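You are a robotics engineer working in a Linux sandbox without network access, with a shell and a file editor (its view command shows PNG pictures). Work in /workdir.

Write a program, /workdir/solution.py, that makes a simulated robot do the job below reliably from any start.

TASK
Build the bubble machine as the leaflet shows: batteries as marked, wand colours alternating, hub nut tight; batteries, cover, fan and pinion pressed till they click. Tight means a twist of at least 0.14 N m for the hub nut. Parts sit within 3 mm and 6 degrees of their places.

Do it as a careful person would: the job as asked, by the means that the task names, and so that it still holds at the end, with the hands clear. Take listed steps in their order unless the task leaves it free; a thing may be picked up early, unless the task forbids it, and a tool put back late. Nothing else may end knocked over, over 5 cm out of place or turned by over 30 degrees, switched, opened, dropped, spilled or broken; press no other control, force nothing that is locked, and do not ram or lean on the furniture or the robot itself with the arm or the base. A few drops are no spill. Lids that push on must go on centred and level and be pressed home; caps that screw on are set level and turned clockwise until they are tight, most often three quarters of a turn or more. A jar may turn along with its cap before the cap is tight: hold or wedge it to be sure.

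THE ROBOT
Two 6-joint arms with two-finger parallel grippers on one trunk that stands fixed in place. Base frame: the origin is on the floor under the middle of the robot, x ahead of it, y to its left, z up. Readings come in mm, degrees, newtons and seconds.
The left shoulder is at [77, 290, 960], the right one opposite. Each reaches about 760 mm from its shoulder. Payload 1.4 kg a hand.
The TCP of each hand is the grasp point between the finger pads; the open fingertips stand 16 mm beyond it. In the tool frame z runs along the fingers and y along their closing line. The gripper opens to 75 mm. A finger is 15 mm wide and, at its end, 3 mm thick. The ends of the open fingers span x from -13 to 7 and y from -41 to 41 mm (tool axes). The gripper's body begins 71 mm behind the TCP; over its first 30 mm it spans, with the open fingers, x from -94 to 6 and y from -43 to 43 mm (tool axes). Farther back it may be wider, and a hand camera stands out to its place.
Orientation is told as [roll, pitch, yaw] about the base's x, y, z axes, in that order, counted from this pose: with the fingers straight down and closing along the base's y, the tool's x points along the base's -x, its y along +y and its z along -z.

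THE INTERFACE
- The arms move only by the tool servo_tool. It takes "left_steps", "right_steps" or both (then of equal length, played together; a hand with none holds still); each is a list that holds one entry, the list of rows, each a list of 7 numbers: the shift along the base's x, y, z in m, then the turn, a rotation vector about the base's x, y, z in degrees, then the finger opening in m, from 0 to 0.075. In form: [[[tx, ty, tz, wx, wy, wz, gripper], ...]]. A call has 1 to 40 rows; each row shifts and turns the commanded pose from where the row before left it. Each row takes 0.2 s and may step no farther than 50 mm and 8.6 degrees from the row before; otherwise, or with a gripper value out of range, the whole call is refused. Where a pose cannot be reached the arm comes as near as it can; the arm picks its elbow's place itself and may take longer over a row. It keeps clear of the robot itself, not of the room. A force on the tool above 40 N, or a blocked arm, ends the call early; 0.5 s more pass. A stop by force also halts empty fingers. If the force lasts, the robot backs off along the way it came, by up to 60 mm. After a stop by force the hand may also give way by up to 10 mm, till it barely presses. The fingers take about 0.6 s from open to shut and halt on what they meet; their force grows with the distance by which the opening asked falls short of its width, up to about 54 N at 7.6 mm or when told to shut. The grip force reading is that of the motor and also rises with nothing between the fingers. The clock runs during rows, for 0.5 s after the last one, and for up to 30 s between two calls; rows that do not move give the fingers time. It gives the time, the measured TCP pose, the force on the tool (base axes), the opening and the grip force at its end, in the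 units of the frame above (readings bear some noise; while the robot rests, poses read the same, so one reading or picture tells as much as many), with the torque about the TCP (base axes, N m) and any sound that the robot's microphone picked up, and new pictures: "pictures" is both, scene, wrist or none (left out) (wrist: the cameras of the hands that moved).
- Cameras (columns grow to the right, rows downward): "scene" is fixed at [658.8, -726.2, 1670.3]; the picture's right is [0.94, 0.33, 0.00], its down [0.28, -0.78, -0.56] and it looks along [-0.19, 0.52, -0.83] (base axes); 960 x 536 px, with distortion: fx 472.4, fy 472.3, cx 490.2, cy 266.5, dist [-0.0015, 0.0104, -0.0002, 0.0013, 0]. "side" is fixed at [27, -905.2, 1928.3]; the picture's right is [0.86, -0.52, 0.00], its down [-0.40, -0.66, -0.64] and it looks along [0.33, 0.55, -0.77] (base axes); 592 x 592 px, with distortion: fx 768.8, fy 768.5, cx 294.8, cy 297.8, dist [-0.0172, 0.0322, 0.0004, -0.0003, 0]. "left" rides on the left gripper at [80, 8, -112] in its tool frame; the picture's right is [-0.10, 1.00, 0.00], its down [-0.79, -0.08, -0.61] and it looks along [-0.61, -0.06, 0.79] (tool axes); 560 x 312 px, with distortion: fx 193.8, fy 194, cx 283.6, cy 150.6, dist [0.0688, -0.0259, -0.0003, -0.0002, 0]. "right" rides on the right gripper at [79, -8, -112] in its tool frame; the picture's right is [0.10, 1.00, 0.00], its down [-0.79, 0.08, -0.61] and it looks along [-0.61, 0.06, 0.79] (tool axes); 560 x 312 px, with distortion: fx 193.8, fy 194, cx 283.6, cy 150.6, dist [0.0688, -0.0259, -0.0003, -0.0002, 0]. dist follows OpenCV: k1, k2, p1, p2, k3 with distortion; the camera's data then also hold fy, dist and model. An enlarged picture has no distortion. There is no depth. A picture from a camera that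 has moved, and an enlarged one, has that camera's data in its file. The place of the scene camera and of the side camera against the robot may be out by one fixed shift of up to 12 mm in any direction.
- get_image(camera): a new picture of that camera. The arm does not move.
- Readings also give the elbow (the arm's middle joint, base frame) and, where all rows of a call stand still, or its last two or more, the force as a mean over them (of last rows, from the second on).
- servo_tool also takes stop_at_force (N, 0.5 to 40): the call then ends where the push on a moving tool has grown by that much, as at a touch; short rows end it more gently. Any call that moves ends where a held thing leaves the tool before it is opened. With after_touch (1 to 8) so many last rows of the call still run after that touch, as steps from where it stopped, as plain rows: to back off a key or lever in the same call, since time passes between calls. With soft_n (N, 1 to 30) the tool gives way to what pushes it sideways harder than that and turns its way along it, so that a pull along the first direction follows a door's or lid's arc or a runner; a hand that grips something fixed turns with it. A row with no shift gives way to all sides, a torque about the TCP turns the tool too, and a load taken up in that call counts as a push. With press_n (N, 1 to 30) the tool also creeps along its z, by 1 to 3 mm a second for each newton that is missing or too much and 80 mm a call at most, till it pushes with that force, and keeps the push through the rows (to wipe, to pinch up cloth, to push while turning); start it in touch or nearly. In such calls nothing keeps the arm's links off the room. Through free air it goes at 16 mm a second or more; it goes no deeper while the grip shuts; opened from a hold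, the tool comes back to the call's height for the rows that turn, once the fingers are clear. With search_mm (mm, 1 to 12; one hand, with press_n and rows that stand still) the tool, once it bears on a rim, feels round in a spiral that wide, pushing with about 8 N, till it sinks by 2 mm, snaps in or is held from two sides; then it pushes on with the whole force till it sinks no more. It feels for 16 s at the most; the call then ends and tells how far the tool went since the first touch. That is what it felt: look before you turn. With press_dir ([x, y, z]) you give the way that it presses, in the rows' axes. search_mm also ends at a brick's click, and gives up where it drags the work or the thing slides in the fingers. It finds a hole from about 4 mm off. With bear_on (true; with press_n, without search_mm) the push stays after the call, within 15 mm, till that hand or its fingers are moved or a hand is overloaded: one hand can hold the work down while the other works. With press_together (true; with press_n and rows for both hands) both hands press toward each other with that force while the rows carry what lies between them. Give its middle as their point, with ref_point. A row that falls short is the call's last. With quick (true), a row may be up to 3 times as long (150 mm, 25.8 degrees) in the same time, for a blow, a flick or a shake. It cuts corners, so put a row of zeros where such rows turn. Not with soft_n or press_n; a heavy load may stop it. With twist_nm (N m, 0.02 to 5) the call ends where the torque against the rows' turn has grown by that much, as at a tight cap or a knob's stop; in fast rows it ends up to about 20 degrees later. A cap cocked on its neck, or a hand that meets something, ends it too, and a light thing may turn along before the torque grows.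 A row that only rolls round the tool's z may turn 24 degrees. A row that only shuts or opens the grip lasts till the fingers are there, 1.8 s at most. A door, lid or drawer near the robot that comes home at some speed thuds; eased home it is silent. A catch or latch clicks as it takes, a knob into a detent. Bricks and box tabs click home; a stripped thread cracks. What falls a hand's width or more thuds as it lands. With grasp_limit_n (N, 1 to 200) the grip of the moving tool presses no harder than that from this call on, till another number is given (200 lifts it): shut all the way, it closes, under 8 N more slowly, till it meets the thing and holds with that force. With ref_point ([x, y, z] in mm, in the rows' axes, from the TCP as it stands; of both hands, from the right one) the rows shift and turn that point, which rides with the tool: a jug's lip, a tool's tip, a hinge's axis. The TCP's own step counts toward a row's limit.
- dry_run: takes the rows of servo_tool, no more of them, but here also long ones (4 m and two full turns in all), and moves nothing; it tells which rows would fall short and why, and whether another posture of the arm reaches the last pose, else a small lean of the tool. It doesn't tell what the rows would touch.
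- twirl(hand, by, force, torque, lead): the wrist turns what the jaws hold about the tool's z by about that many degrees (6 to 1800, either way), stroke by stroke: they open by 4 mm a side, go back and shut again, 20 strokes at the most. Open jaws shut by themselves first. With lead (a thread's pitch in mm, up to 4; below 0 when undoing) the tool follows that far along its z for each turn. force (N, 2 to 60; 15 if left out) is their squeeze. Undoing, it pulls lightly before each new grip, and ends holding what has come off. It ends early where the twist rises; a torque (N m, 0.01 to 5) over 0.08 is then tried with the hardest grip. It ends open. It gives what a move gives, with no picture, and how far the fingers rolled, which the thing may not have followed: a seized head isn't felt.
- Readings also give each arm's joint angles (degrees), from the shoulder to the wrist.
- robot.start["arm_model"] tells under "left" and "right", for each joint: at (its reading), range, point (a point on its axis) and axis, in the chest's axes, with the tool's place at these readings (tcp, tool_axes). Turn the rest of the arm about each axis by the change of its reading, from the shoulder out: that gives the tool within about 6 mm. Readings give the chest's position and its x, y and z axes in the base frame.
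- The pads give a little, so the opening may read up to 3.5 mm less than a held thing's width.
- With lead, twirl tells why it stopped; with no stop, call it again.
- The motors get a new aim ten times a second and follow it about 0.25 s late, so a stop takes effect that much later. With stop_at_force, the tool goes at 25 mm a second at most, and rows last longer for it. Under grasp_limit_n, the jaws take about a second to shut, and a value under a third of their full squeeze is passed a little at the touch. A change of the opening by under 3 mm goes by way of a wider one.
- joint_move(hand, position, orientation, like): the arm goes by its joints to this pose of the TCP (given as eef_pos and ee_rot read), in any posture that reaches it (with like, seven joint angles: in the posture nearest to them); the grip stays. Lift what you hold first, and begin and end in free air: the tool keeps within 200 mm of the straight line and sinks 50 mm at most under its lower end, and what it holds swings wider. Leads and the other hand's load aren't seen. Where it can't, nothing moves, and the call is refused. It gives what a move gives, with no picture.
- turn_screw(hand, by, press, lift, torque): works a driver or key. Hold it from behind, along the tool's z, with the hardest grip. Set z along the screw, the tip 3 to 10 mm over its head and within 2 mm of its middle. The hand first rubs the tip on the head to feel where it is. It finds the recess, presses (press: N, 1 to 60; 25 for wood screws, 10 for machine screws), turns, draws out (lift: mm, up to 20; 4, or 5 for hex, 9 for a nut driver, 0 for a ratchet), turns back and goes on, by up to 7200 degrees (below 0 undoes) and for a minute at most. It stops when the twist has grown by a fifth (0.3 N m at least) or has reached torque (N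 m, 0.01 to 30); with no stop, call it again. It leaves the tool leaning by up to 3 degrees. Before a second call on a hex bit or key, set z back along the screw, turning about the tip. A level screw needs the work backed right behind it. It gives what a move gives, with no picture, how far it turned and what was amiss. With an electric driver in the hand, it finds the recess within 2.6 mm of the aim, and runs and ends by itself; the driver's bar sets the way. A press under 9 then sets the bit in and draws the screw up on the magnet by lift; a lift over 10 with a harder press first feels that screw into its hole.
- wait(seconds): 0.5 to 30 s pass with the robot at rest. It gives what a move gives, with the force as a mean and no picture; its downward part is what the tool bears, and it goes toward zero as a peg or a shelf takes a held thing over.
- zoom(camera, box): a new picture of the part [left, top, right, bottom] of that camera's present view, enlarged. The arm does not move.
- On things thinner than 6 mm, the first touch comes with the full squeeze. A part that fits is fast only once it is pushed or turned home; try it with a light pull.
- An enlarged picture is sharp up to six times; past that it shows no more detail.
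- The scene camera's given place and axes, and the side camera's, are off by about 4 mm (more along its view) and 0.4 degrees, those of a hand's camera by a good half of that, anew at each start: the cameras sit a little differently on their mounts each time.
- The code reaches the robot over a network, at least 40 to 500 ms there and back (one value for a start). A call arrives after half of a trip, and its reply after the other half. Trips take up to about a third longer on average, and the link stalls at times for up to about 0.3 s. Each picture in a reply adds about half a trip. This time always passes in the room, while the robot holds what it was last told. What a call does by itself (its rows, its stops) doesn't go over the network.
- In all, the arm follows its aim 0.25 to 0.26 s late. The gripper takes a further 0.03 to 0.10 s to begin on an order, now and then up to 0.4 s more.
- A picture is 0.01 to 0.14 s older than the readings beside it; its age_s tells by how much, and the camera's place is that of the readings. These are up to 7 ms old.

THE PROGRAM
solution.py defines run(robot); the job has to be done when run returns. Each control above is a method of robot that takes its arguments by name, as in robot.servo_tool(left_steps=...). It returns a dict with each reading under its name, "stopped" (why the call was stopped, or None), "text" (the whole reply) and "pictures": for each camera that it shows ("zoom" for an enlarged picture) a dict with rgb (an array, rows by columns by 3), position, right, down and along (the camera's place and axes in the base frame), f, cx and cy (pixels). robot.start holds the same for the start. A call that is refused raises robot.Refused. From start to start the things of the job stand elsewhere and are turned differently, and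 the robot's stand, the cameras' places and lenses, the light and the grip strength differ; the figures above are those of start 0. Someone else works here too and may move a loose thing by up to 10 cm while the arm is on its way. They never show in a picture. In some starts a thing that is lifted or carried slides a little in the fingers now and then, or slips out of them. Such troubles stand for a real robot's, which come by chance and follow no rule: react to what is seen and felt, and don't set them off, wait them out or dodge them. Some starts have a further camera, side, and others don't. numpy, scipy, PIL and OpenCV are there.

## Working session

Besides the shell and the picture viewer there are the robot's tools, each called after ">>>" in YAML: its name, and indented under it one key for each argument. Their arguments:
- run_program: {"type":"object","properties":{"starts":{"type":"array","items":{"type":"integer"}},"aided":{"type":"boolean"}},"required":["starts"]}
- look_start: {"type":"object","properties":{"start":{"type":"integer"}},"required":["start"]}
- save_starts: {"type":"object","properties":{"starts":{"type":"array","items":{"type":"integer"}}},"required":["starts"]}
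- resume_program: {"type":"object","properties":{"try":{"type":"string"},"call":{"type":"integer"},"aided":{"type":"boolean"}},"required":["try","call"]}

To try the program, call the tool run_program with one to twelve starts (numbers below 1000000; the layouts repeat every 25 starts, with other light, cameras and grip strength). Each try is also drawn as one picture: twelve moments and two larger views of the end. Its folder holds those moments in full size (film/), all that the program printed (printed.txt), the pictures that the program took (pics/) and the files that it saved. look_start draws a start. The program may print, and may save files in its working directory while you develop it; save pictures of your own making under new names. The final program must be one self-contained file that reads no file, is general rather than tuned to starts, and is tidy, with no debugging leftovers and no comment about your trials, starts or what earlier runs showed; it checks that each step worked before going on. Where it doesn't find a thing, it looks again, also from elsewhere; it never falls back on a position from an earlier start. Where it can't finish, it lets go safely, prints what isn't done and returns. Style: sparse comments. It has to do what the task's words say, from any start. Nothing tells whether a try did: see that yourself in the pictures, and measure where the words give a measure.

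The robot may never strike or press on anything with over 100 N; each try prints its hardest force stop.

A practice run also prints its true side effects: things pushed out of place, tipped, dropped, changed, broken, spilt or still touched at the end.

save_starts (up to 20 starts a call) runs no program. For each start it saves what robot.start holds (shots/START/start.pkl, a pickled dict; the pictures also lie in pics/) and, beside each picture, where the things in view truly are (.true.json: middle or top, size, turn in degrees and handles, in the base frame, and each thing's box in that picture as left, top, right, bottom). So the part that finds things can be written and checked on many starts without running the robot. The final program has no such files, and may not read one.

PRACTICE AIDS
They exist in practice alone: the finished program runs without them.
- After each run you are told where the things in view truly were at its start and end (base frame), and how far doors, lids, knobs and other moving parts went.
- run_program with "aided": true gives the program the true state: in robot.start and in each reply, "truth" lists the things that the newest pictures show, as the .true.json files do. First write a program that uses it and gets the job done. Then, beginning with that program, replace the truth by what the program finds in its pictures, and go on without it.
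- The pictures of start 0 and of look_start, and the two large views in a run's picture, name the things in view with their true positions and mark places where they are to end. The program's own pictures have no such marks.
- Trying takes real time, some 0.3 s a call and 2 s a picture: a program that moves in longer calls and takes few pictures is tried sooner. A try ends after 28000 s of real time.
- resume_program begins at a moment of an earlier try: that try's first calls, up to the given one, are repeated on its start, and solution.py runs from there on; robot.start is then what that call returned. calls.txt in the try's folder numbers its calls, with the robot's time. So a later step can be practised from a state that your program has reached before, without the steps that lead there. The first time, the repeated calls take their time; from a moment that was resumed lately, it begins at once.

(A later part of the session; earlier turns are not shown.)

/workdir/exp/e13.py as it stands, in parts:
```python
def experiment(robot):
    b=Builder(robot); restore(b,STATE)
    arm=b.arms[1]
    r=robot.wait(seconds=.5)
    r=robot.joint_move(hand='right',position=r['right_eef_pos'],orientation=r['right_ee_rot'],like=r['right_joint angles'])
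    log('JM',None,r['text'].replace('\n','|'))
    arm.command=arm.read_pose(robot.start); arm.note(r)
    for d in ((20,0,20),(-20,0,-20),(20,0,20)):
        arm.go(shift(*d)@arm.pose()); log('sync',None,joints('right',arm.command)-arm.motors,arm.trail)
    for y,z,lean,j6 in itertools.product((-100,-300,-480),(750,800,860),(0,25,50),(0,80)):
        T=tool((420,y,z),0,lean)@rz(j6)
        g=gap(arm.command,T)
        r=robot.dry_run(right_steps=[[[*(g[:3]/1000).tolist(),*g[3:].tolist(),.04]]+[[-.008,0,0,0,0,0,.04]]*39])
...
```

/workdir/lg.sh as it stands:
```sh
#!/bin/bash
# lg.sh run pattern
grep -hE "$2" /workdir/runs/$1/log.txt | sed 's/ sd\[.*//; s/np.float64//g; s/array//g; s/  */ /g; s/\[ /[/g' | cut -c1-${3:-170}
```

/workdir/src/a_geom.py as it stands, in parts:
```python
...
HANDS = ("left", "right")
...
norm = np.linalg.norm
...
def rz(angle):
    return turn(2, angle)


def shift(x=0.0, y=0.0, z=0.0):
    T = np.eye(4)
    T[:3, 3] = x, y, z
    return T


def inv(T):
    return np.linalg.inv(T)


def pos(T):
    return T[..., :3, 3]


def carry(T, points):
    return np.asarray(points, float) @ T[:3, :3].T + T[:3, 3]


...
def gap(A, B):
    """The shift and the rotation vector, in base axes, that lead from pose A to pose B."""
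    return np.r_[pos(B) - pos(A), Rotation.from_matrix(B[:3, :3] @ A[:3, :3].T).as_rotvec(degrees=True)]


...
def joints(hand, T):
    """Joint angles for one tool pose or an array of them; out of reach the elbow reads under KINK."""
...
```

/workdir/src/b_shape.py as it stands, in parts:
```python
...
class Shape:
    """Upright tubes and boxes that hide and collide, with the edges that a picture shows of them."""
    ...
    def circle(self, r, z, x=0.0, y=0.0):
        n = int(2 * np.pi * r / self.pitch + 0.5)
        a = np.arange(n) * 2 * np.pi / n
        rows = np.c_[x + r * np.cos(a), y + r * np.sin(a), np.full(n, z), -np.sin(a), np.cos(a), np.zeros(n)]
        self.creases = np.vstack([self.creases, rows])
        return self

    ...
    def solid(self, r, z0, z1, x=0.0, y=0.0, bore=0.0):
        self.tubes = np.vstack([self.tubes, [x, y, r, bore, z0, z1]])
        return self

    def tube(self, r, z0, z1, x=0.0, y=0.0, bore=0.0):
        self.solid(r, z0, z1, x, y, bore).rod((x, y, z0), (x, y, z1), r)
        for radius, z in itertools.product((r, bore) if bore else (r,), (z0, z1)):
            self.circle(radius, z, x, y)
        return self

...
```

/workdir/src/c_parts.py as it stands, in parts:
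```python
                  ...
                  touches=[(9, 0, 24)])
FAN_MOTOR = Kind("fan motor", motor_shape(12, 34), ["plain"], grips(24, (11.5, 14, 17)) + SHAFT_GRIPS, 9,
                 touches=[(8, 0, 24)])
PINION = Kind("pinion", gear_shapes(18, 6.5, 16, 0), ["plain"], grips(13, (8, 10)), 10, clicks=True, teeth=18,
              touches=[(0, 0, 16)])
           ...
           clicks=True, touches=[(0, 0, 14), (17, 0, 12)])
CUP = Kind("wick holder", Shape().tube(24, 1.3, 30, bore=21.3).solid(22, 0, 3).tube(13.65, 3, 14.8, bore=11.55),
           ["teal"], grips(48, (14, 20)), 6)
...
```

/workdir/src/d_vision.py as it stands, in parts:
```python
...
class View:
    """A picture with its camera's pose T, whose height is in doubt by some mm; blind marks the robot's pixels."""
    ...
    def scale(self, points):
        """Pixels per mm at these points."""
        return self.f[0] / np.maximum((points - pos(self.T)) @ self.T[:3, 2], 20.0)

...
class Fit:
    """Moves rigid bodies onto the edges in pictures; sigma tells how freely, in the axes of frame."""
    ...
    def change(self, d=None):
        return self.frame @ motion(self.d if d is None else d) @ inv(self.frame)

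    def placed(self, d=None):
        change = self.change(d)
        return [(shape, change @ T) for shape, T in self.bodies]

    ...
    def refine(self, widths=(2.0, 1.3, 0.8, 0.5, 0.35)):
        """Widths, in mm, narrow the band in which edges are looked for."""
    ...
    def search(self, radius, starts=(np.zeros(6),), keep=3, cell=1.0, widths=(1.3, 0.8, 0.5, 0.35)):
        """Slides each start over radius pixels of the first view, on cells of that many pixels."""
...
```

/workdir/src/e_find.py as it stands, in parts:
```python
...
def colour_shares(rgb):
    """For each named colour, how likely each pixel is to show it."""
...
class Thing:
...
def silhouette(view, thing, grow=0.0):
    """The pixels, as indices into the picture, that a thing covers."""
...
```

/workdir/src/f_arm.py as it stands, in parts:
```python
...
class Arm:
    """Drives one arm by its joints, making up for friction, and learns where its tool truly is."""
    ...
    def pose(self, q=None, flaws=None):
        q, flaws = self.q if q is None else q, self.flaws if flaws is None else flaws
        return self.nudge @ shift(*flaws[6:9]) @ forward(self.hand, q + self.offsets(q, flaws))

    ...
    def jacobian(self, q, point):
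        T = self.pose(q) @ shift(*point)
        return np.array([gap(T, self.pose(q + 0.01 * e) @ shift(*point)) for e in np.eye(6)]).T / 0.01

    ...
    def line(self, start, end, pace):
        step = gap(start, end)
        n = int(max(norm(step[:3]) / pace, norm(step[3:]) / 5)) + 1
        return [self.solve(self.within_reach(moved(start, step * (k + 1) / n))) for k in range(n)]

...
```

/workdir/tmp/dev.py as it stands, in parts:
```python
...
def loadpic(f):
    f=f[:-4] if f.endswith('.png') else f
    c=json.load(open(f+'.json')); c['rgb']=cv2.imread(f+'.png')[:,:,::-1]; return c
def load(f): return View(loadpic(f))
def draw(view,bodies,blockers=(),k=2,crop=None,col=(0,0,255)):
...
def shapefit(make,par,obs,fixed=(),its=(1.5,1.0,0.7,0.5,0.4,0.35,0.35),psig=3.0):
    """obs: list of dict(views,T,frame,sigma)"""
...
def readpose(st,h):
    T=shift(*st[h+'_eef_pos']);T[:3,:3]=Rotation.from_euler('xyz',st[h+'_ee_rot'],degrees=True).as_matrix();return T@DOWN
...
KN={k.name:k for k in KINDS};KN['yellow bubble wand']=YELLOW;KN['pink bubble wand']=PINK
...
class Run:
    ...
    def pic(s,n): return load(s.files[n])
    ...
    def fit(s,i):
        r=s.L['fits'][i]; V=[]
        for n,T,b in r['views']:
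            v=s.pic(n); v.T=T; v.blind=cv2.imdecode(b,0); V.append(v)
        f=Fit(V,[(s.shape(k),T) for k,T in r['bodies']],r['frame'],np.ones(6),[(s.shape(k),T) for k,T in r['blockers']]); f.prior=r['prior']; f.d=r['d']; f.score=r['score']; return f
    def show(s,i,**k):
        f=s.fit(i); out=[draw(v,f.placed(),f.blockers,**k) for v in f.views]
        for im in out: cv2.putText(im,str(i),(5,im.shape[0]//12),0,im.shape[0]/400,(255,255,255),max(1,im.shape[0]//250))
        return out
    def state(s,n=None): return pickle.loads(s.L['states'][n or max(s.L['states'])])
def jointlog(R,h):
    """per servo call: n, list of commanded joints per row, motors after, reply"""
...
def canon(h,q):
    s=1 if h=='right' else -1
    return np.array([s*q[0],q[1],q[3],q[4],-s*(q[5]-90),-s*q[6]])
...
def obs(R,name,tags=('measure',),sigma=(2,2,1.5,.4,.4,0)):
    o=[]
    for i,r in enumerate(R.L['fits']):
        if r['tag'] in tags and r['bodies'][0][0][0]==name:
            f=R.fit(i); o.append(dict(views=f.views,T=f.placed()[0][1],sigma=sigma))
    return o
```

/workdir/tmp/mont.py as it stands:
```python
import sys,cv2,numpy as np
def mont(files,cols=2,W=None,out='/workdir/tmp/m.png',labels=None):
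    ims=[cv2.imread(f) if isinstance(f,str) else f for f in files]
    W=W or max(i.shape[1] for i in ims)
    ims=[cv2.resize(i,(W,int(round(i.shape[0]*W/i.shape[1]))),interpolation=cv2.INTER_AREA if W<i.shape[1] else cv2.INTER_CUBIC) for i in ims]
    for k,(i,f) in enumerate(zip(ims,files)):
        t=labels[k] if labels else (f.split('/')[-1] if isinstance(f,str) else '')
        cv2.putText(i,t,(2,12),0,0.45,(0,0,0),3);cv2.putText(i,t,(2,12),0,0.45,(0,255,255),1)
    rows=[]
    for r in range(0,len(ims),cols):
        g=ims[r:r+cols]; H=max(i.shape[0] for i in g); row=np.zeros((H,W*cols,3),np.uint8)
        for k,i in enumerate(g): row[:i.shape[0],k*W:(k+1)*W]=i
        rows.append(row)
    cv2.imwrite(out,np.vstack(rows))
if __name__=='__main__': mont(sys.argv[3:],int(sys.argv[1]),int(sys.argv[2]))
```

```bash
cd /workdir/tmp; cat > q.py <<'E'
from dev import *
for run in ('019_start0','019_start2','019_start18'):
    R=Run(run); n0=int(run.split('start')[1]); st=pickle.load(open(f'/workdir/shots/{n0}/start.pkl','rb'))
    M={h:inv(readpose(st,h))@View(st['pictures'][h]).T for h in HANDS}; last={}; out=[]; ds=[]
    for n,name,a,r in R.L['calls']:
        for h in HANDS:
            if h+'_steps' in a: last[h]=(n,readpose(r,h),a[h+'_steps'][0])
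        if name in('zoom','get_image') and a['camera'] in last:
            h=a['camera']; d=np.array(loadpic(R.files[n])['position'])-pos(last[h][1]@M[h]); ds.append(norm(d))
            if norm(d)>1.2 and last[h][0]==n-1: out.append(f"{n}{h[0]}:{d.round(1)} rows {np.round([norm(x[:3])*1000 for x in last[h][2][-5:]])}")
    print(run,np.percentile(ds,[25,50,75,90,95]));print('\n'.join(out))
print(json.load(open(R.files[178][:-4]+'.json')))
E
python q.py
```

```text
019_start0 [0.72 1.1  2.05 2.56 2.8 ]
32l:[-0.2  1.1 -0.5] rows [20. 15.  9.  3.  0.]
36l:[-0.1  1.5 -0.6] rows [5. 0.]
42l:[ 0.5  2.  -0.5] rows [6. 4. 3. 1. 0.]
45l:[-0.3  1.3 -0.8] rows [15. 14. 10.  3.  0.]
50l:[ 0.9  2.3 -0.4] rows [11.  8.  5.  2.  0.]
53l:[ 0.9  1.9 -0.6] rows [8. 8. 8. 8. 0.]
55l:[ 1.1  2.4 -0.5] rows [9. 6. 0.]
57l:[ 1.   2.3 -0.6] rows [3. 0.]
61l:[ 0.9  2.  -0.4] rows [33. 28. 19.  7.  0.]
69l:[ 0.8  2.5 -0.7] rows [8. 3. 0.]
77l:[ 0.9  2.3 -0.7] rows [44.  3.  0.  0.]
81l:[ 1.3  2.4 -0.7] rows [28.  5.  5.  5.]
84l:[ 1.8  2.6 -0.5] rows [31. 26. 17.  6.  0.]
87l:[ 1.   2.3 -0.5] rows [8. 8. 8. 8. 0.]
89l:[ 1.6  2.6 -0.2] rows [8. 6. 0.]
91l:[ 1.6  2.4 -0.2] rows [3. 0.]
96l:[ 1.2  2.2 -0.4] rows [33. 28. 19.  7.  0.]
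104l:[ 0.8  2.4 -0.3] rows [10.  2.  4.  0.]
113l:[ 1.1  2.5 -0.1] rows [39.  2.  0.  0.]
117l:[ 1.1  2.3 -0.5] rows [28.  5.  5.  5.]
152l:[-0.1  0.1 -1.3] rows [25. 19. 11.  4.  0.]
155l:[-0.1  0.3 -1.2] rows [16.  7.  7.  7.  0.]
157l:[-0.2  0.  -1.3] rows [11.  7.  7.  0.]
163l:[ 0.1  0.3 -1.5] rows [16.  0.]
166l:[ 0.1  1.6 -1.2] rows [22. 16. 10.  3.  0.]
174l:[ 0.4  1.8 -1.2] rows [12.  0.]
181l:[ 0.2  2.  -1.1] rows [33.  4.  0.  0.]
185l:[ 0.3  1.8 -1.2] rows [5. 5. 5. 5. 5.]
199l:[ 0.2  0.2 -1.2] rows [24. 18. 11.  4.  0.]
202l:[-0.2 -0.4 -1.5] rows [11.  8.  8.  8.  0.]
210l:[-0.2  1.3 -1.1] rows [24. 18. 11.  4.  0.]
218l:[ 0.   1.1 -1.5] rows [19.  0.]
223l:[ 0.1  0.9 -1.4] rows [28.  4.  0.  0.]
266l:[ 0.3  1.5 -1.1] rows [27. 20. 13.  4.  0.]
269l:[-0.1  1.4 -1. ] rows [8. 8. 8. 8. 0.]
271l:[-0.1  1.3 -1. ] rows [6. 5. 0.]
273l:[-0.   1.2 -1. ] rows [4. 0.]
277l:[ 0.2  1.1 -1.2] rows [22. 16. 10.  3.  0.]
285l:[ 0.   1.1 -1.5] rows [ 4.  4.  4. 16.  0.]
302r:[-1.2  0.2 -0.6] rows [8. 8. 8. 8. 0.]
334r:[-0.4 -0.1 -2.4] rows [ 7.  5.  2. 34.  0.]
358r:[-1.8 -1.5 -2.1] rows [8. 8. 8. 8. 0.]
361r:[-0.   0.4 -2.1] rows [ 8.  5.  2. 38.  0.]
019_start2 [0.32 0.54 0.98 1.58 1.89]
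59l:[ 1.  -1.2  0.1] rows [6. 4. 3. 1. 0.]
117l:[ 1.2  0.1 -0.4] rows [7. 7. 7. 7. 0.]
122l:[ 0.9 -1.   0. ] rows [19.  0.]
126l:[ 0.4 -1.5  0.1] rows [18. 14.  9.  3.  0.]
134l:[ 0.6 -1.6 -0. ] rows [14.  3.  4.  0.]
142l:[ 0.6 -1.5  0.2] rows [43.  3.  0.  0.]
146l:[ 0.3 -2.5  0.7] rows [31.  5.  5.  5.]
149l:[ 0.5 -1.4  0.2] rows [32. 27. 18.  6.  0.]
152l:[ 0.6 -2.1 -0.3] rows [8. 8. 8. 8. 0.]
154l:[ 0.6 -1.3 -0. ] rows [8. 6. 0.]
157l:[ 1.  -1.3 -0.2] rows [16.  0.]
160l:[ 0.4 -1.9  0.7] rows [29. 24. 16.  6.  0.]
168l:[ 0.6 -1.5  0.1] rows [5. 4. 4. 0.]
177l:[ 0.4 -1.6  0.3] rows [41.  2.  0.  0.]
181l:[ 0.4 -1.6  0.2] rows [30.  5.  5.  5.]
248l:[ 0.3 -1.2  0.4] rows [35.  6.  6.  6.  6.]
019_start18 [0.55 1.08 1.82 2.38 2.74]
52l:[ 1.6 -1.1  0.1] rows [5. 3. 2. 1. 0.]
63l:[ 1.5 -0.  -0.2] rows [8. 8. 8. 8. 0.]
65l:[ 1.2 -0.7 -0.1] rows [8. 7. 0.]
67l:[ 1.3 -0.4 -0.3] rows [3. 0.]
70l:[ 1.9 -1.3  0.3] rows [27. 20. 12.  4.  0.]
78l:[ 1.6 -1.3 -0.1] rows [12.  3.  3.  0.]
86l:[ 1.9 -1.6  0.2] rows [25. 25.  3.  0.  0.]
90l:[ 1.8 -1.4  0.2] rows [33.  6.  5.  6.]
94l:[ 1.6 -1.8 -0.2] rows [29. 26. 18.  6.  0.]
97l:[ 2.1 -1.7 -0.3] rows [8. 8. 8. 8. 0.]
99l:[ 2.  -2.   0.1] rows [7. 6. 0.]
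102l:[ 1.9 -2.1 -0. ] rows [7. 0.]
108l:[ 1.5 -1.3  0.2] rows [26. 26. 18.  7.  0.]
116l:[ 2.  -1.1  0.4] rows [10.  4.  0.]
125l:[ 1.7 -1.6  0.3] rows [48.  3.  0.  0.]
129l:[ 1.8 -1.6 -0.1] rows [32.  5.  5.  5.]
132l:[-1.9 -1.6 -0.2] rows [6. 5. 3. 1. 0.]
135l:[-2.  -1.1 -0.5] rows [9. 9. 9. 9. 0.]
137l:[-1.9 -1.3 -0.2] rows [5. 7. 7. 0.]
139l:[-2.  -1.3 -0.3] rows [6. 0.]
173r:[ 0.9  0.1 -0.9] rows [9. 8. 8. 0.]
178r:[ 1.3 -0.1 -0.5] rows [29. 23. 15.  5.  0.]
222r:[ 1.2 -0.2 -0.6] rows [23.  3.  0.  0.]
230r:[ 1.2  0.4 -0.8] rows [22. 16. 10.  3.  0.]
238r:[ 1.4  0.2 -0.8] rows [13.  9.  6.  2.  0.]
246r:[ 1.2  0.1 -0.8] rows [13.  9.  6.  2.  0.]
254r:[ 1.7  0.2 -0.5] rows [13. 10.  6.  2.  0.]
257r:[ 0.5  0.8 -1.3] rows [9. 6. 0.]
259r:[ 1.4  0.5 -0.5] rows [12.  8.  8.  0.]
266r:[ 1.5  0.2 -0.8] rows [23.  0.]
273r:[ 1.  -0.2 -0.8] rows [20. 15.  9.  3.  0.]
281r:[ 0.8  0.2 -0.9] rows [7. 3. 0.]
358r:[-0.7  1.  -0.2] rows [21. 16. 10.  3.  0.]
{'position': [500.7, -210.9, 939.4], 'right': [-0.8391, 0.544, 0.006], 'down': [0.2967, 0.4483, 0.8432], 'along': [0.4561, 0.7093, -0.5376], 'f': 193.8, 'cx': 283.6, 'cy': 150.6, 'fy': 194.0, 'dist': [0.0688, -0.0259, -0.0003, -0.0002, 0], 'model': 'radial', 'age_s': 0.049}
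```

```bash
cd /workdir; ./lg.sh 019_start18 "calibrate|flaws|^\[(1[0-9]|2[0-9]|3[0-9]|16[6-9]|17[0-9]|19[5-9]|20[0-9]|21[0-4]) .*(locate|measure|base)" 150; cd tmp; cat > q.py <<'E'
from dev import *
R=Run('019_start18')
for n,name,a,r in R.L['calls']:
    if 176<=n<=185 and name=='servo_tool': print(n,[(k,len(a[k][0])) for k in a if 'steps' in k],r.get('t'),r.get('right_eef_pos'),joints('right',readpose(r,'right')),r['right_ft_force'])
for k,Q,m,r in jointlog(R,'right'):
    if k in(177,180): print(k,Q[-6:],m)
ims=[]
for i in (84,87,110): ims+=R.show(i,k=1)
mont(ims,2,600)
E
python q.py
```

```text
[28 29s] calibrate right #4 score 0.48 n652 d[1.14 -2.84 -1.85 -2.58 5.39 1.83]
[29 29s] locate right #5 score 0.54 n2457 d[-1.48 0.41 0.17 -0.14 -0.22 0.04]
[31 33s] calibrate right #6 score 0.49 n952 d[0. 2.18 1.79 0.19 -0.42 0.03]
[32 33s] locate right #7 score 0.50 n2887 d[-0.47 -0.55 0.44 0.14 0.07 0.16]
[34 38s] calibrate right #8 score 0.54 n908 d[-0.66 0.81 -0.48 0. -0.1 0.21]
[35 38s] locate right #9 score 0.58 n2252 d[0.4 0.17 0.25 -0. 0.29 -0.01]
[37 42s] calibrate right #10 score 0.53 n766 d[-0.3 0.45 0.1 0.13 -0.23 -0.39]
[38 42s] locate right #11 score 0.54 n2331 d[-0.05 -0.19 0.14 0.03 0.07 0.12]
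[38 42s] flaws True [-0.47 0.07 -0.15 -5.5 0.36 -1.57 -22.2 -6.36 0.83 0.1 ] [2.35 1.29 0.88 -0.17 -0.24 0.16]
[46 56s] calibrate left #13 score 0.38 n694 d[1.9 7.97 -1.49 -0.91 0.14 -5.67]
[49 59s] calibrate left #15 score 0.44 n937 d[0.01 -1.13 1.78 -0.01 0.18 0.19]
[52 64s] calibrate left #17 score 0.40 n936 d[-0.71 -0.28 0.78 -0.13 0.04 -0.1 ]
[55 68s] calibrate left #19 score 0.44 n853 d[0.75 -0.87 -0.52 -0.3 -0.21 0.15]
[56 68s] flaws True [0.11 0.19 0.12 -0.22 1.76 5.31 -1.16 -8.38 0.52 0.35] [3.12 -0.48 -1.95 0.04 -0.17 0.06]
[168 224s] locate right #78 score 0.55 n896 d[0.13 2.15 1.11 0.41 -0.52 -0.07]
[169 224s] measure gear motor #79 score 0.64 n525 d[0. 0.18 -0.39 -0.16 -0.12 -0. ]
[171 227s] measure gear motor #80 score 0.69 n519 d[-1.1 0.1 -0.19 -0. -0.04 -0. ]
[173 228s] measure gear motor #81 score 0.71 n499 d[-0.11 0.48 0.07 0.09 0.3 0. ]
[175 230s] measure gear motor #82 score 0.71 n496 d[0.21 0.06 -0.05 -0.05 0.01 -0. ]
[178 236s] base #83 score 0.09 n667 d[-14.67 -0.31 -2.82 -0.2 0.55 4.37]
[178 236s] base #84 score 0.40 n555 d[-21.24 -10.34 -13.49 -1.58 2.32 0.52]
[196 263s] locate right #91 score 0.47 n761 d[-0.2 0.13 0.94 0.19 0.44 0.19]
[197 263s] measure gear motor #92 score 0.67 n525 d[0.61 -1.05 -1.29 -0.2 -0.84 -0. ]
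[199 266s] measure gear motor #93 score 0.71 n517 d[-0.16 0.26 -0.5 0.22 -0.14 0. ]
[201 267s] measure gear motor #94 score 0.71 n499 d[0.07 0.28 0.26 -0.01 0.05 -0. ]
[204 270s] measure gear motor #95 score 0.70 n496 d[0.76 0.22 -0.07 -0.01 0.02 0. ]
[207 277s] base #96 score 0.57 n661 d[3.46 2.56 1.5 0.31 -0.28 0.11]
[211 280s] locate right #99 score 0.58 n1215 d[1.83 2.14 0.33 0.32 -0.22 -0.07]
[212 280s] locate left #100 score 0.49 n1131 d[-1.4 1.61 -3.63 0.15 0.11 0.28]
[214 282s] locate right #102 score 0.63 n481 d[0.28 0.83 0.35 -0.08 0.01 -0.14]
176 [('right_steps', 2)] 231.5 [360.1, -81.8, 765.7] [ 36.93  30.33 119.52   9.71  -3.08  -3.97] [0.4, 0.0, -0.3]
177 [('right_steps', 16)] 235.6 [560.6, -116.7, 859.9] [18.68 62.26 37.02 65.29 12.31 30.96] [2.9, 1.8, 0.2]
180 [('right_steps', 6)] 239.1 [536.7, -125.8, 813.5] [18.37 52.87 65.58 45.03 13.15 32.  ] [-4.7, -1.0, 2.1]
181 [('left_steps', 24)] 244.6 [534.9, -126.4, 801.9] [18.36 54.28 65.55 44.63 13.18 32.02] [-4.5, -0.5, -1.4]
184 [('right_steps', 21)] 250.2 [457.9, -469.1, 847.8] [-22.9   32.06  93.75  34.8    0.83   4.34] [1.7, -0.8, -0.9]
177 [[25.42 44.89 67.74 49.96  6.74 17.71]
 [22.75 51.23 56.97 55.03  9.08 22.95]
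 [20.53 56.54 47.95 59.28 11.03 27.29]
 [19.04 60.05 42.   62.08 12.34 30.2 ]
 [18.52 61.32 39.85 63.09 12.79 31.22]
 [18.52 61.32 39.85 63.09 12.79 31.22]] [18.68 62.26 37.02 65.29 12.31 30.96]
180 [[18.26 55.8  50.07 57.48 13.   31.65]
 [18.16 51.6  59.06 52.34 13.33 31.97]
 [18.17 53.24 60.73 50.19 13.33 31.97]
 [18.17 54.51 63.59 46.06 13.33 31.96]
 [18.17 55.28 64.77 44.11 13.33 31.97]
 [18.17 55.28 64.77 44.11 13.33 31.97]] [18.37 52.87 65.58 45.03 13.15 32.  ]
```

View /workdir/tmp/m.png

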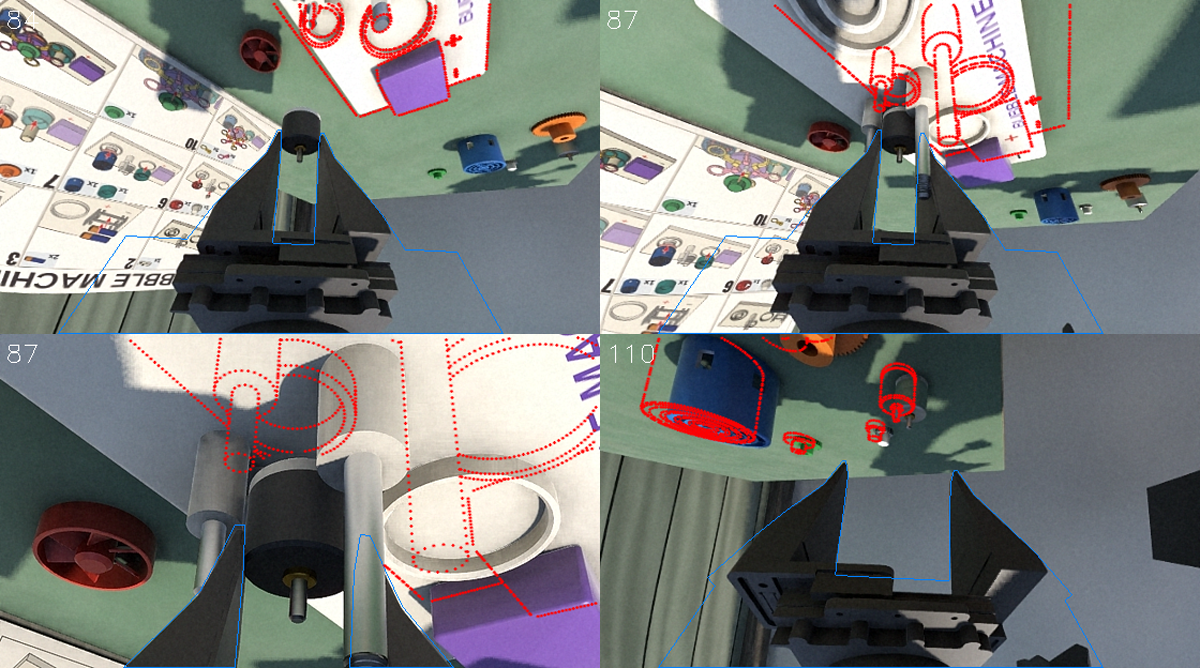

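```bash
cd /workdir/tmp; cat > q.py <<'E'
from dev import *
R=Run('019_start18')
S=R.state(165); A=S['arms'][1]
arm=Arm.__new__(Arm); arm.__dict__.update(A); arm.nudge=np.eye(4)
C={n:r for n,name,a,r in R.L['calls']}
for i,n in ((84,177),(96,206),(110,229),(119,253),(124,272)):
    f=R.fit(i); v=f.views[0]; T0=v.T@inv(arm.mount)
    v.T=inv(f.change())@v.T
    g=Fit([v],f.bodies,shift(*pos(T0)),[20,20,20,5,5,5],f.blockers).search(10,widths=(4,3,2,1.3,.8,.5))
    T=inv(g.change())@v.T@inv(arm.mount)
    q=joints('right',readpose(C[n],'right'))
    print(i,round(g.score,2),'q',q,'read',canon('right',C[n]['right_joint angles']),'\n   gap',gap(T0,T),'dq',np.linalg.lstsq(arm.jacobian(q,np.zeros(3))*[[1],[1],[1],[4],[4],[4]],gap(T0,T)*[1,1,1,4,4,4],rcond=0.05)[0], gap(arm.pose(q),T0))
E
python q.py
```

```text
84 0.62 q [18.68 62.26 37.02 65.29 12.31 30.96] read [18.7 62.3 37.  65.4 12.3 31. ] 
   gap [15.32  4.31 23.03  1.17 -4.03 -0.07] dq [-0.02 -1.37 -1.63 -1.52 -0.17 -0.04] [-0.46  1.28  0.    0.    0.    0.14]
96 0.56 q [19.24 60.89 42.32 61.41 12.38 30.92] read [19.3 61.  42.1 61.5 12.3 30.9] 
   gap [-3.19 -2.3  -1.57 -0.33  0.29 -0.12] dq [-0.05 -0.06  0.27  0.46 -0.22  0.06] [ 0.47 -1.27 -0.   -0.    0.   -0.14]
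110 0.47 q [63.68 68.12 42.16 29.55 -2.57 -0.67] read [63.7 68.  42.5 29.3 -2.6 -0.7] 
   gap [  0.43  -5.3  -11.15  -1.15   0.4    0.45] dq [-0.31  0.67  0.44  0.21  0.43  0.63] [ 1.28 -1.27 -0.7  -0.18 -0.   -0.16]
119 0.42 q [63.75 68.66 43.94 27.44 -2.47 -1.03] read [63.7 68.6 44.1 27.4 -2.5 -1. ] 
   gap [ 0.74 -7.54 -8.67 -0.24  1.43  0.35] dq [-0.77  0.33  0.5   0.51  1.61 -0.07] [ 1.27 -1.27 -0.7  -0.18 -0.   -0.16]
124 0.54 q [ 13.54  21.42 109.07   9.64  -2.81  -0.73] read [ 13.5  21.5 109.    9.7  -2.7  -0.7] 
   gap [1.65 1.33 0.82 0.15 0.06 0.69] dq [-0.08  0.28 -0.63  0.35  0.67  0.43] [-0.84  0.53 -0.17 -0.12  0.14  0.12]
```

```bash
cd /workdir/tmp; cat > q.py <<'E'
from dev import *
R=Run('019_start18')
C={n:r for n,name,a,r in R.L['calls']}
for n in (178,179,207,208):
    p=loadpic(R.files[n]); print(n,R.files[n][-22:],p['position'],p['along'],p['age_s'])
for n in (176,177,205,206): print(n,C[n]['t'],C[n]['right_eef_pos'],C[n]['right_ee_rot'],C[n]['right_ft_force'],C[n]['right_moment'],C[n]['left_eef_pos'])
print(C[177]['text'][-330:])
for k,Q,m,r in jointlog(R,'right'):
    if k in(177,206): print(k,Q[:,1:4].round(1).tolist(),m)
mont([R.pic(n).rgb[:,:,::-1].copy() for n in (178,207,179,208)],2,500)
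R=Run('019_start0')
for k,Q,m,r in jointlog(R,'left'):
    if k in(209,212,217): print(k,Q[-4:],m)
print(joints('left',readpose(R.L['calls'][212][3],'left')))
E
python q.py
```

```text
178 t18/pics/206_right.png [500.7, -210.9, 939.4] [0.4561, 0.7093, -0.5376] 0.049
179 rt18/pics/207_zoom.png [499.5, -211.2, 937.6] [0.4512, 0.7077, -0.5436] 0.045
207 t18/pics/237_right.png [497.2, -207.0, 927.7] [0.4487, 0.7133, -0.5383] 0.023
208 rt18/pics/238_zoom.png [497.2, -207.0, 927.7] [0.4487, 0.7133, -0.5382] 0.047
176 231.5 [360.1, -81.8, 765.7] [-1.6, -20.6, 32.7] [0.4, 0.0, -0.3] [0.02, 0.03, 0.01] [221.2, 487.8, 991.4]
177 235.6 [560.6, -116.7, 859.9] [2.4, -19.5, 50.9] [2.9, 1.8, 0.2] [-0.02, 0.06, 0.0] [221.1, 487.8, 991.4]
205 271.6 [458.6, -472.8, 760.9] [-1.2, -19.3, -17.8] [0.2, -0.3, 0.1] [0.06, -0.01, -0.01] [445.5, 84.4, 932.4]
206 276.9 [556.4, -112.4, 848.2] [2.5, -19.5, 51.4] [-2.8, -0.8, -0.5] [-0.02, 0.02, -0.03] [445.6, 84.0, 932.6]
moment: [-0.02, 0.06, 0.0]
right_width: 26.7
right_grip_force: 29.0
right_joint angles: [18.7, 62.3, 0.0, 37.0, 65.4, 77.7, -31.0]
right_elbow: [299.9, -219.0, 1082.9]
right joints allow a turn about the tool's z of: [150.0, -80.0]
chest position: [-0.0, 0.1, 960.0]
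chest axes: [[1.0, 0.0, 0.0], [0.0, 1.0, 0.0], [0.0, 0.0, 1.0]]
177 [[28.3, 118.6, 11.8], [24.9, 117.4, 16.5], [21.2, 115.2, 22.4], [18.6, 112.9, 27.3], [17.7, 112.0, 29.1], [19.7, 110.5, 29.9], [22.3, 106.0, 32.0], [26.5, 99.0, 35.3], [31.9, 89.7, 39.6], [38.2, 79.1, 44.6], [44.9, 67.7, 50.0], [51.2, 57.0, 55.0], [56.5, 48.0, 59.3], [60.1, 42.0, 62.1], [61.3, 39.8, 63.1], [61.3, 39.8, 63.1]] [18.68 62.26 37.02 65.29 12.31 30.96]
206 [[40.0, 98.6, 21.2], [37.3, 97.4, 25.1], [34.3, 95.2, 30.3], [32.2, 93.0, 34.6], [31.5, 92.0, 36.2], [33.2, 91.6, 36.4], [33.9, 90.3, 37.1], [35.1, 88.2, 38.1], [36.7, 85.4, 39.5], [38.7, 81.9, 41.3], [41.0, 77.9, 43.3], [43.5, 73.5, 45.5], [46.1, 68.9, 47.8], [48.8, 64.2, 50.1], [51.4, 59.5, 52.4], [53.9, 55.1, 54.6], [56.2, 51.1, 56.6], [58.2, 47.6, 58.3], [59.8, 44.8, 59.8], [61.0, 42.7, 60.8], [61.7, 41.4, 61.4], [62.0, 41.0, 61.6], [62.0, 41.0, 61.6]] [19.24 60.89 42.32 61.41 12.38 30.92]
209 [[-45.49  63.9   42.76  34.91  10.32  14.58]
 [-46.49  64.67  41.45  35.46  10.53  14.85]
 [-46.83  64.96  40.94  35.69  10.6   14.94]
 [-46.83  64.96  40.94  35.69  10.6   14.94]] [-46.55  64.54  40.81  36.15  10.23  14.88]
212 [[-45.97  63.49  44.52  31.82   9.79  14.49]
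 [-45.98  65.62  46.69  29.     9.79  14.5 ]
 [-45.98  66.56  48.29  26.46   9.79  14.5 ]
 [-45.98  66.56  48.29  26.46   9.79  14.5 ]] [-46.31  65.6   47.63  27.18  10.14  14.7 ]
217 [[-46.28  64.04  50.39  24.44  10.25  15.5 ]
 [-46.28  64.04  50.39  24.44  10.25  15.5 ]] [-46.32  65.33  50.34  24.73  10.14  15.16]
[-46.24  66.08  47.49  27.36  10.1   14.68]
```

View /workdir/tmp/m.png

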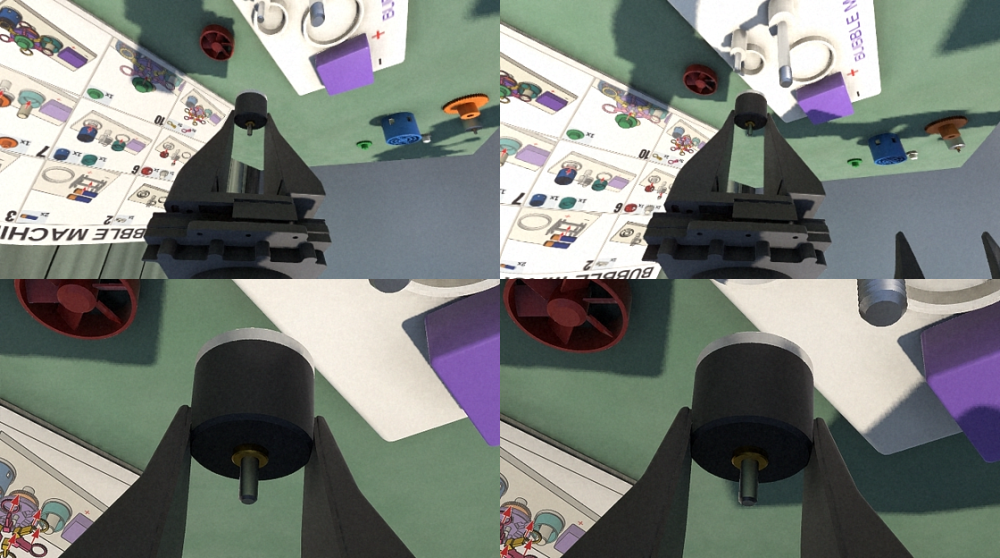

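```bash
cd /workdir/tmp; cat > q.py <<'E'
from dev import *
ims=[]
for run,n,name in (('019_start0',152,'fan motor'),('019_start2',324,'wick holder'),('019_start18',296,'wick holder')):
    R=Run(run); S=R.state(max(k for k in R.L['states'] if k<=n))
    t=[Thing(KN[k],T) for k,T,s in S['loose'] if k==name][0]
    i=max(i for i,f in enumerate(R.L['fits']) if f['n']<=n and f['tag']=='locate')
    f=R.fit(i); v=f.views[0]
    if f.score>.25: v.T=inv(f.change())@v.T
    sh=colour_shares(v.rgb); m=silhouette(v,t)
    print(run,f.score,m.sum(),{k:round(float(x[m].mean()),2) for k,x in sh.items() if x[m].mean()>.03},v.rgb[m].mean(0),Fit([v],[t.body],t.T,[3,3,2,.3,.3,0]).search(6).score)
    ims.append(draw(v,[t.body],k=1))
mont(ims,3,500)
E
python q.py
```

```text
019_start0 0.4517690076527579 334 {'table': 0.72, 'plain': 0.2} [ 86.97 103.4   94.82] 0.25199852477702034
019_start2 0.4666332677060087 692 {'table': 0.1, 'plain': 0.69, 'navy': 0.05, 'blue': 0.07, 'teal': 0.07} [28.87 37.85 44.25] 0.08049393165837256
019_start18 0.3785313813619669 640 {'table': 0.08, 'plain': 0.73, 'copper': 0.03, 'teal': 0.1} [32.59 37.69 35.22] 0.16020325505928423
```

View /workdir/tmp/m.png

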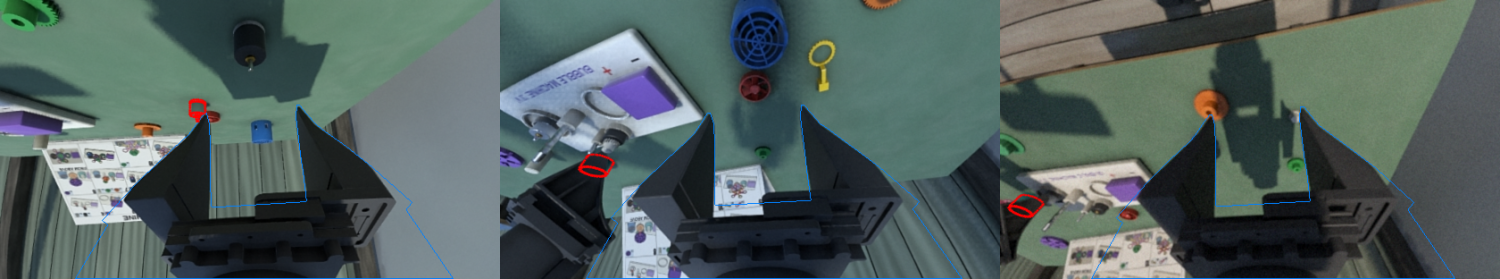

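```bash
cd /workdir/tmp; cat > q.py <<'E'
from dev import *
def gear2(teeth, hub, height, bore):
    pitch = teeth / 2
    detail = Shape(0.5).solid(pitch - 0.7, 0, 6).tube(hub, 6, height, bore=bore)
    tooth = [(pitch - 1.2, -1.03), (pitch + 0.85, -0.62), (pitch + 0.85, 0.62), (pitch - 1.2, 1.03)]
    for k in range(teeth):
        detail.line(*carry(rz(k * 360 / teeth), [(x, y, 6) for x, y in tooth]))
        detail.line(*carry(rz(k * 360 / teeth), [(*tooth[1], 6), (*tooth[1], 0), (*tooth[2], 0), (*tooth[2], 6)]))
    return detail
G=gear2(18,6.5,16,0)
ims=[]
for run in ('019_start0','019_start2','013_start0','013_start11'):
    R=Run(run)
    for i,r in enumerate(R.L['fits']):
        if r['tag']=='in hand' and r['bodies'][0][0][0]=='pinion':
            f=R.fit(i); T=f.bodies[0][1]; out=[]
            for S in (PINION.shape,PINION.detail,G):
                g=Fit(f.views,[(S,T)],f.frame,[2,.3,2,.7,4,.7],f.blockers).refine((1,.6,.35,.25)); out.append(f'{g.score:.2f} {g.d[[0,2,4]]}')
            T2=g.placed()[0][1]
            h=Fit(f.views,[(G,T2)],T2,[1,1,1,2,2,20],f.blockers).search(f.views[0].scale(pos(T2)),[np.r_[np.zeros(5),k*5] for k in range(-2,2)],3,widths=(.5,.3,.2))
            print(run,i,len(f.views),*out,f'{h.score:.2f}',h.d)
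            if len(ims)<6 and len(f.views)==1 and i!=151: ims.append(draw(f.views[0],h.placed(),k=3,crop=1.3))
mont(ims,6,265)
E
python q.py
```

```text
019_start0 144 1 0.36 [ 0.51 -1.91 -1.17] 0.39 [ 0.07 -1.26 -1.16] 0.59 [-0.1  -0.94 -1.27] 0.57 [ 0.   -0.    0.01 -0.11  0.02  0.09]
019_start0 148 2 0.25 [-0.54  0.83 -1.05] 0.29 [ 0.06 -0.19 -0.37] 0.41 [-0.14  0.13 -0.55] 0.39 [ 0.37 -0.44 -0.2  -0.43  0.22  0.37]
019_start0 151 1 0.28 [0.02 0.07 0.07] 0.35 [ 0.24 -0.23  0.04] 0.27 [-0.02  0.2   0.06] 0.28 [-0.5   0.2   0.83 -1.07  0.75 -8.89]
019_start2 135 1 0.30 [ 0.41 -1.58  5.12] 0.39 [ 0.33 -0.3  -0.87] 0.53 [ 0.11  0.07 -1.  ] 0.51 [ 0.03  0.05 -0.02  0.06 -0.03  0.12]
019_start2 139 2 0.22 [-0.81  0.23  5.61] 0.25 [-0.08  0.02  0.13] 0.36 [ 0.08 -0.23  0.33] 0.35 [-0.02  0.04 -0.    0.08  0.15  0.64]
019_start2 142 1 0.31 [-0.93  0.18  3.92] 0.37 [-0.85 -0.03  4.44] 0.50 [ 0.95 -2.34  3.93] 0.48 [-0.13 -0.05  0.09  0.83  2.07 -0.21]
019_start2 146 2 0.28 [ 0.43 -0.49 -1.01] 0.33 [ 0.4  -0.59  0.83] 0.46 [ 0.42 -0.53  1.09] 0.44 [-0.    0.04  0.    0.11  0.09  0.19]
013_start0 116 2 0.25 [ 0.05 -0.67 -0.91] 0.29 [ 0.06 -0.75 -0.97] 0.40 [-0.18 -0.38 -2.03] 0.38 [-0.01  0.05  0.01 -0.06  0.09  0.2 ]
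013_start0 118 1 0.32 [ 1.6  -3.22  4.9 ] 0.37 [-0.17  0.29 -0.44] 0.55 [-0.13  0.27 -0.48] 0.54 [ 0.1  -0.14 -0.05 -0.1   0.07 -0.  ]
013_start0 121 2 0.29 [-0.04  0.12 -0.28] 0.33 [-0.09  0.03 -0.81] 0.46 [-0.13  0.15 -1.06] 0.45 [-0.1   0.13 -0.31  1.43  1.22  0.09]
```

View /workdir/tmp/m.png

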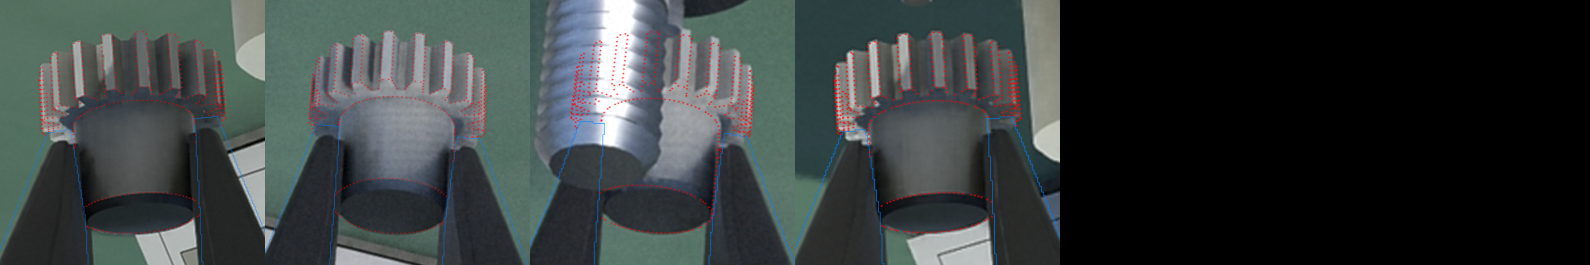

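```bash
cd /workdir/tmp; cat > q.py <<'E'
from dev import *
def mk(teeth,bore):
  def gear2(p):
    pitch = teeth / 2
    detail = Shape(0.5).solid(pitch - 0.7, 0, 6).solid(p['hub']-.4,6,p['h']).tube(p['hub'], 6, p['h']-p['c']).circle(p['hub']-p['cr'],p['h'])
    if bore: detail.circle(p['bore'],p['h'])
    tooth = [(pitch - p['root'], -p['w0']), (pitch + p['tip'], -p['w1']), (pitch + p['tip'], p['w1']), (pitch - p['root'], p['w0'])]
    for k in range(teeth):
        detail.line(*carry(rz(k * 360 / teeth), [(x, y, 6) for x, y in tooth]))
        detail.line(*carry(rz(k * 360 / teeth), [(*tooth[1], 6), (*tooth[1], 0), (*tooth[2], 0), (*tooth[2], 6)]))
    return detail
  return gear2
ims=[]
for name,teeth,hub,h,bore,runs in (('pinion',18,6.5,16,0,('019_start0','019_start2','013_start0')),('large gear',52,11,26,4.3,('013_start11','014_start11'))):
    o=[]
    for run in runs: o+=obs(Run(run),name,sigma=(1,1,1,.4,.4,3))[:4]
    print(len(o))
    p=dict(hub=hub,h=h,c=.7,cr=.7,root=1.2,w0=1.03,w1=.62,tip=.85,bore=bore)
    F=shapefit(mk(teeth,bore),p,o,fixed=('tip',),its=(.5,.4,.3,.2,.2),psig=1)
    ims+=[draw(f.views[0],f.placed(),k=3,crop=1.15) for f in F[1:3]]
mont(ims,4,380)
E
python q.py
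```

```text
12
hub=6.41(0.02) h=16.86(0.03) c=0.87(0.04) cr=0.75(0.03) root=1.21(0.98) w0=0.97(0.22) w1=0.51(0.01) bore=0.00(1.00) scores [0.62 0.65 0.62 0.61 0.63 0.59 0.55 0.51 0.63 0.63 0.62 0.6 ]
4
hub=10.96(0.02) h=25.94(0.03) c=0.00(0.03) cr=0.00(0.04) root=1.18(0.96) w0=1.09(0.29) w1=0.49(0.01) bore=4.33(0.05) scores [0.55 0.63 0.62 0.63]
```

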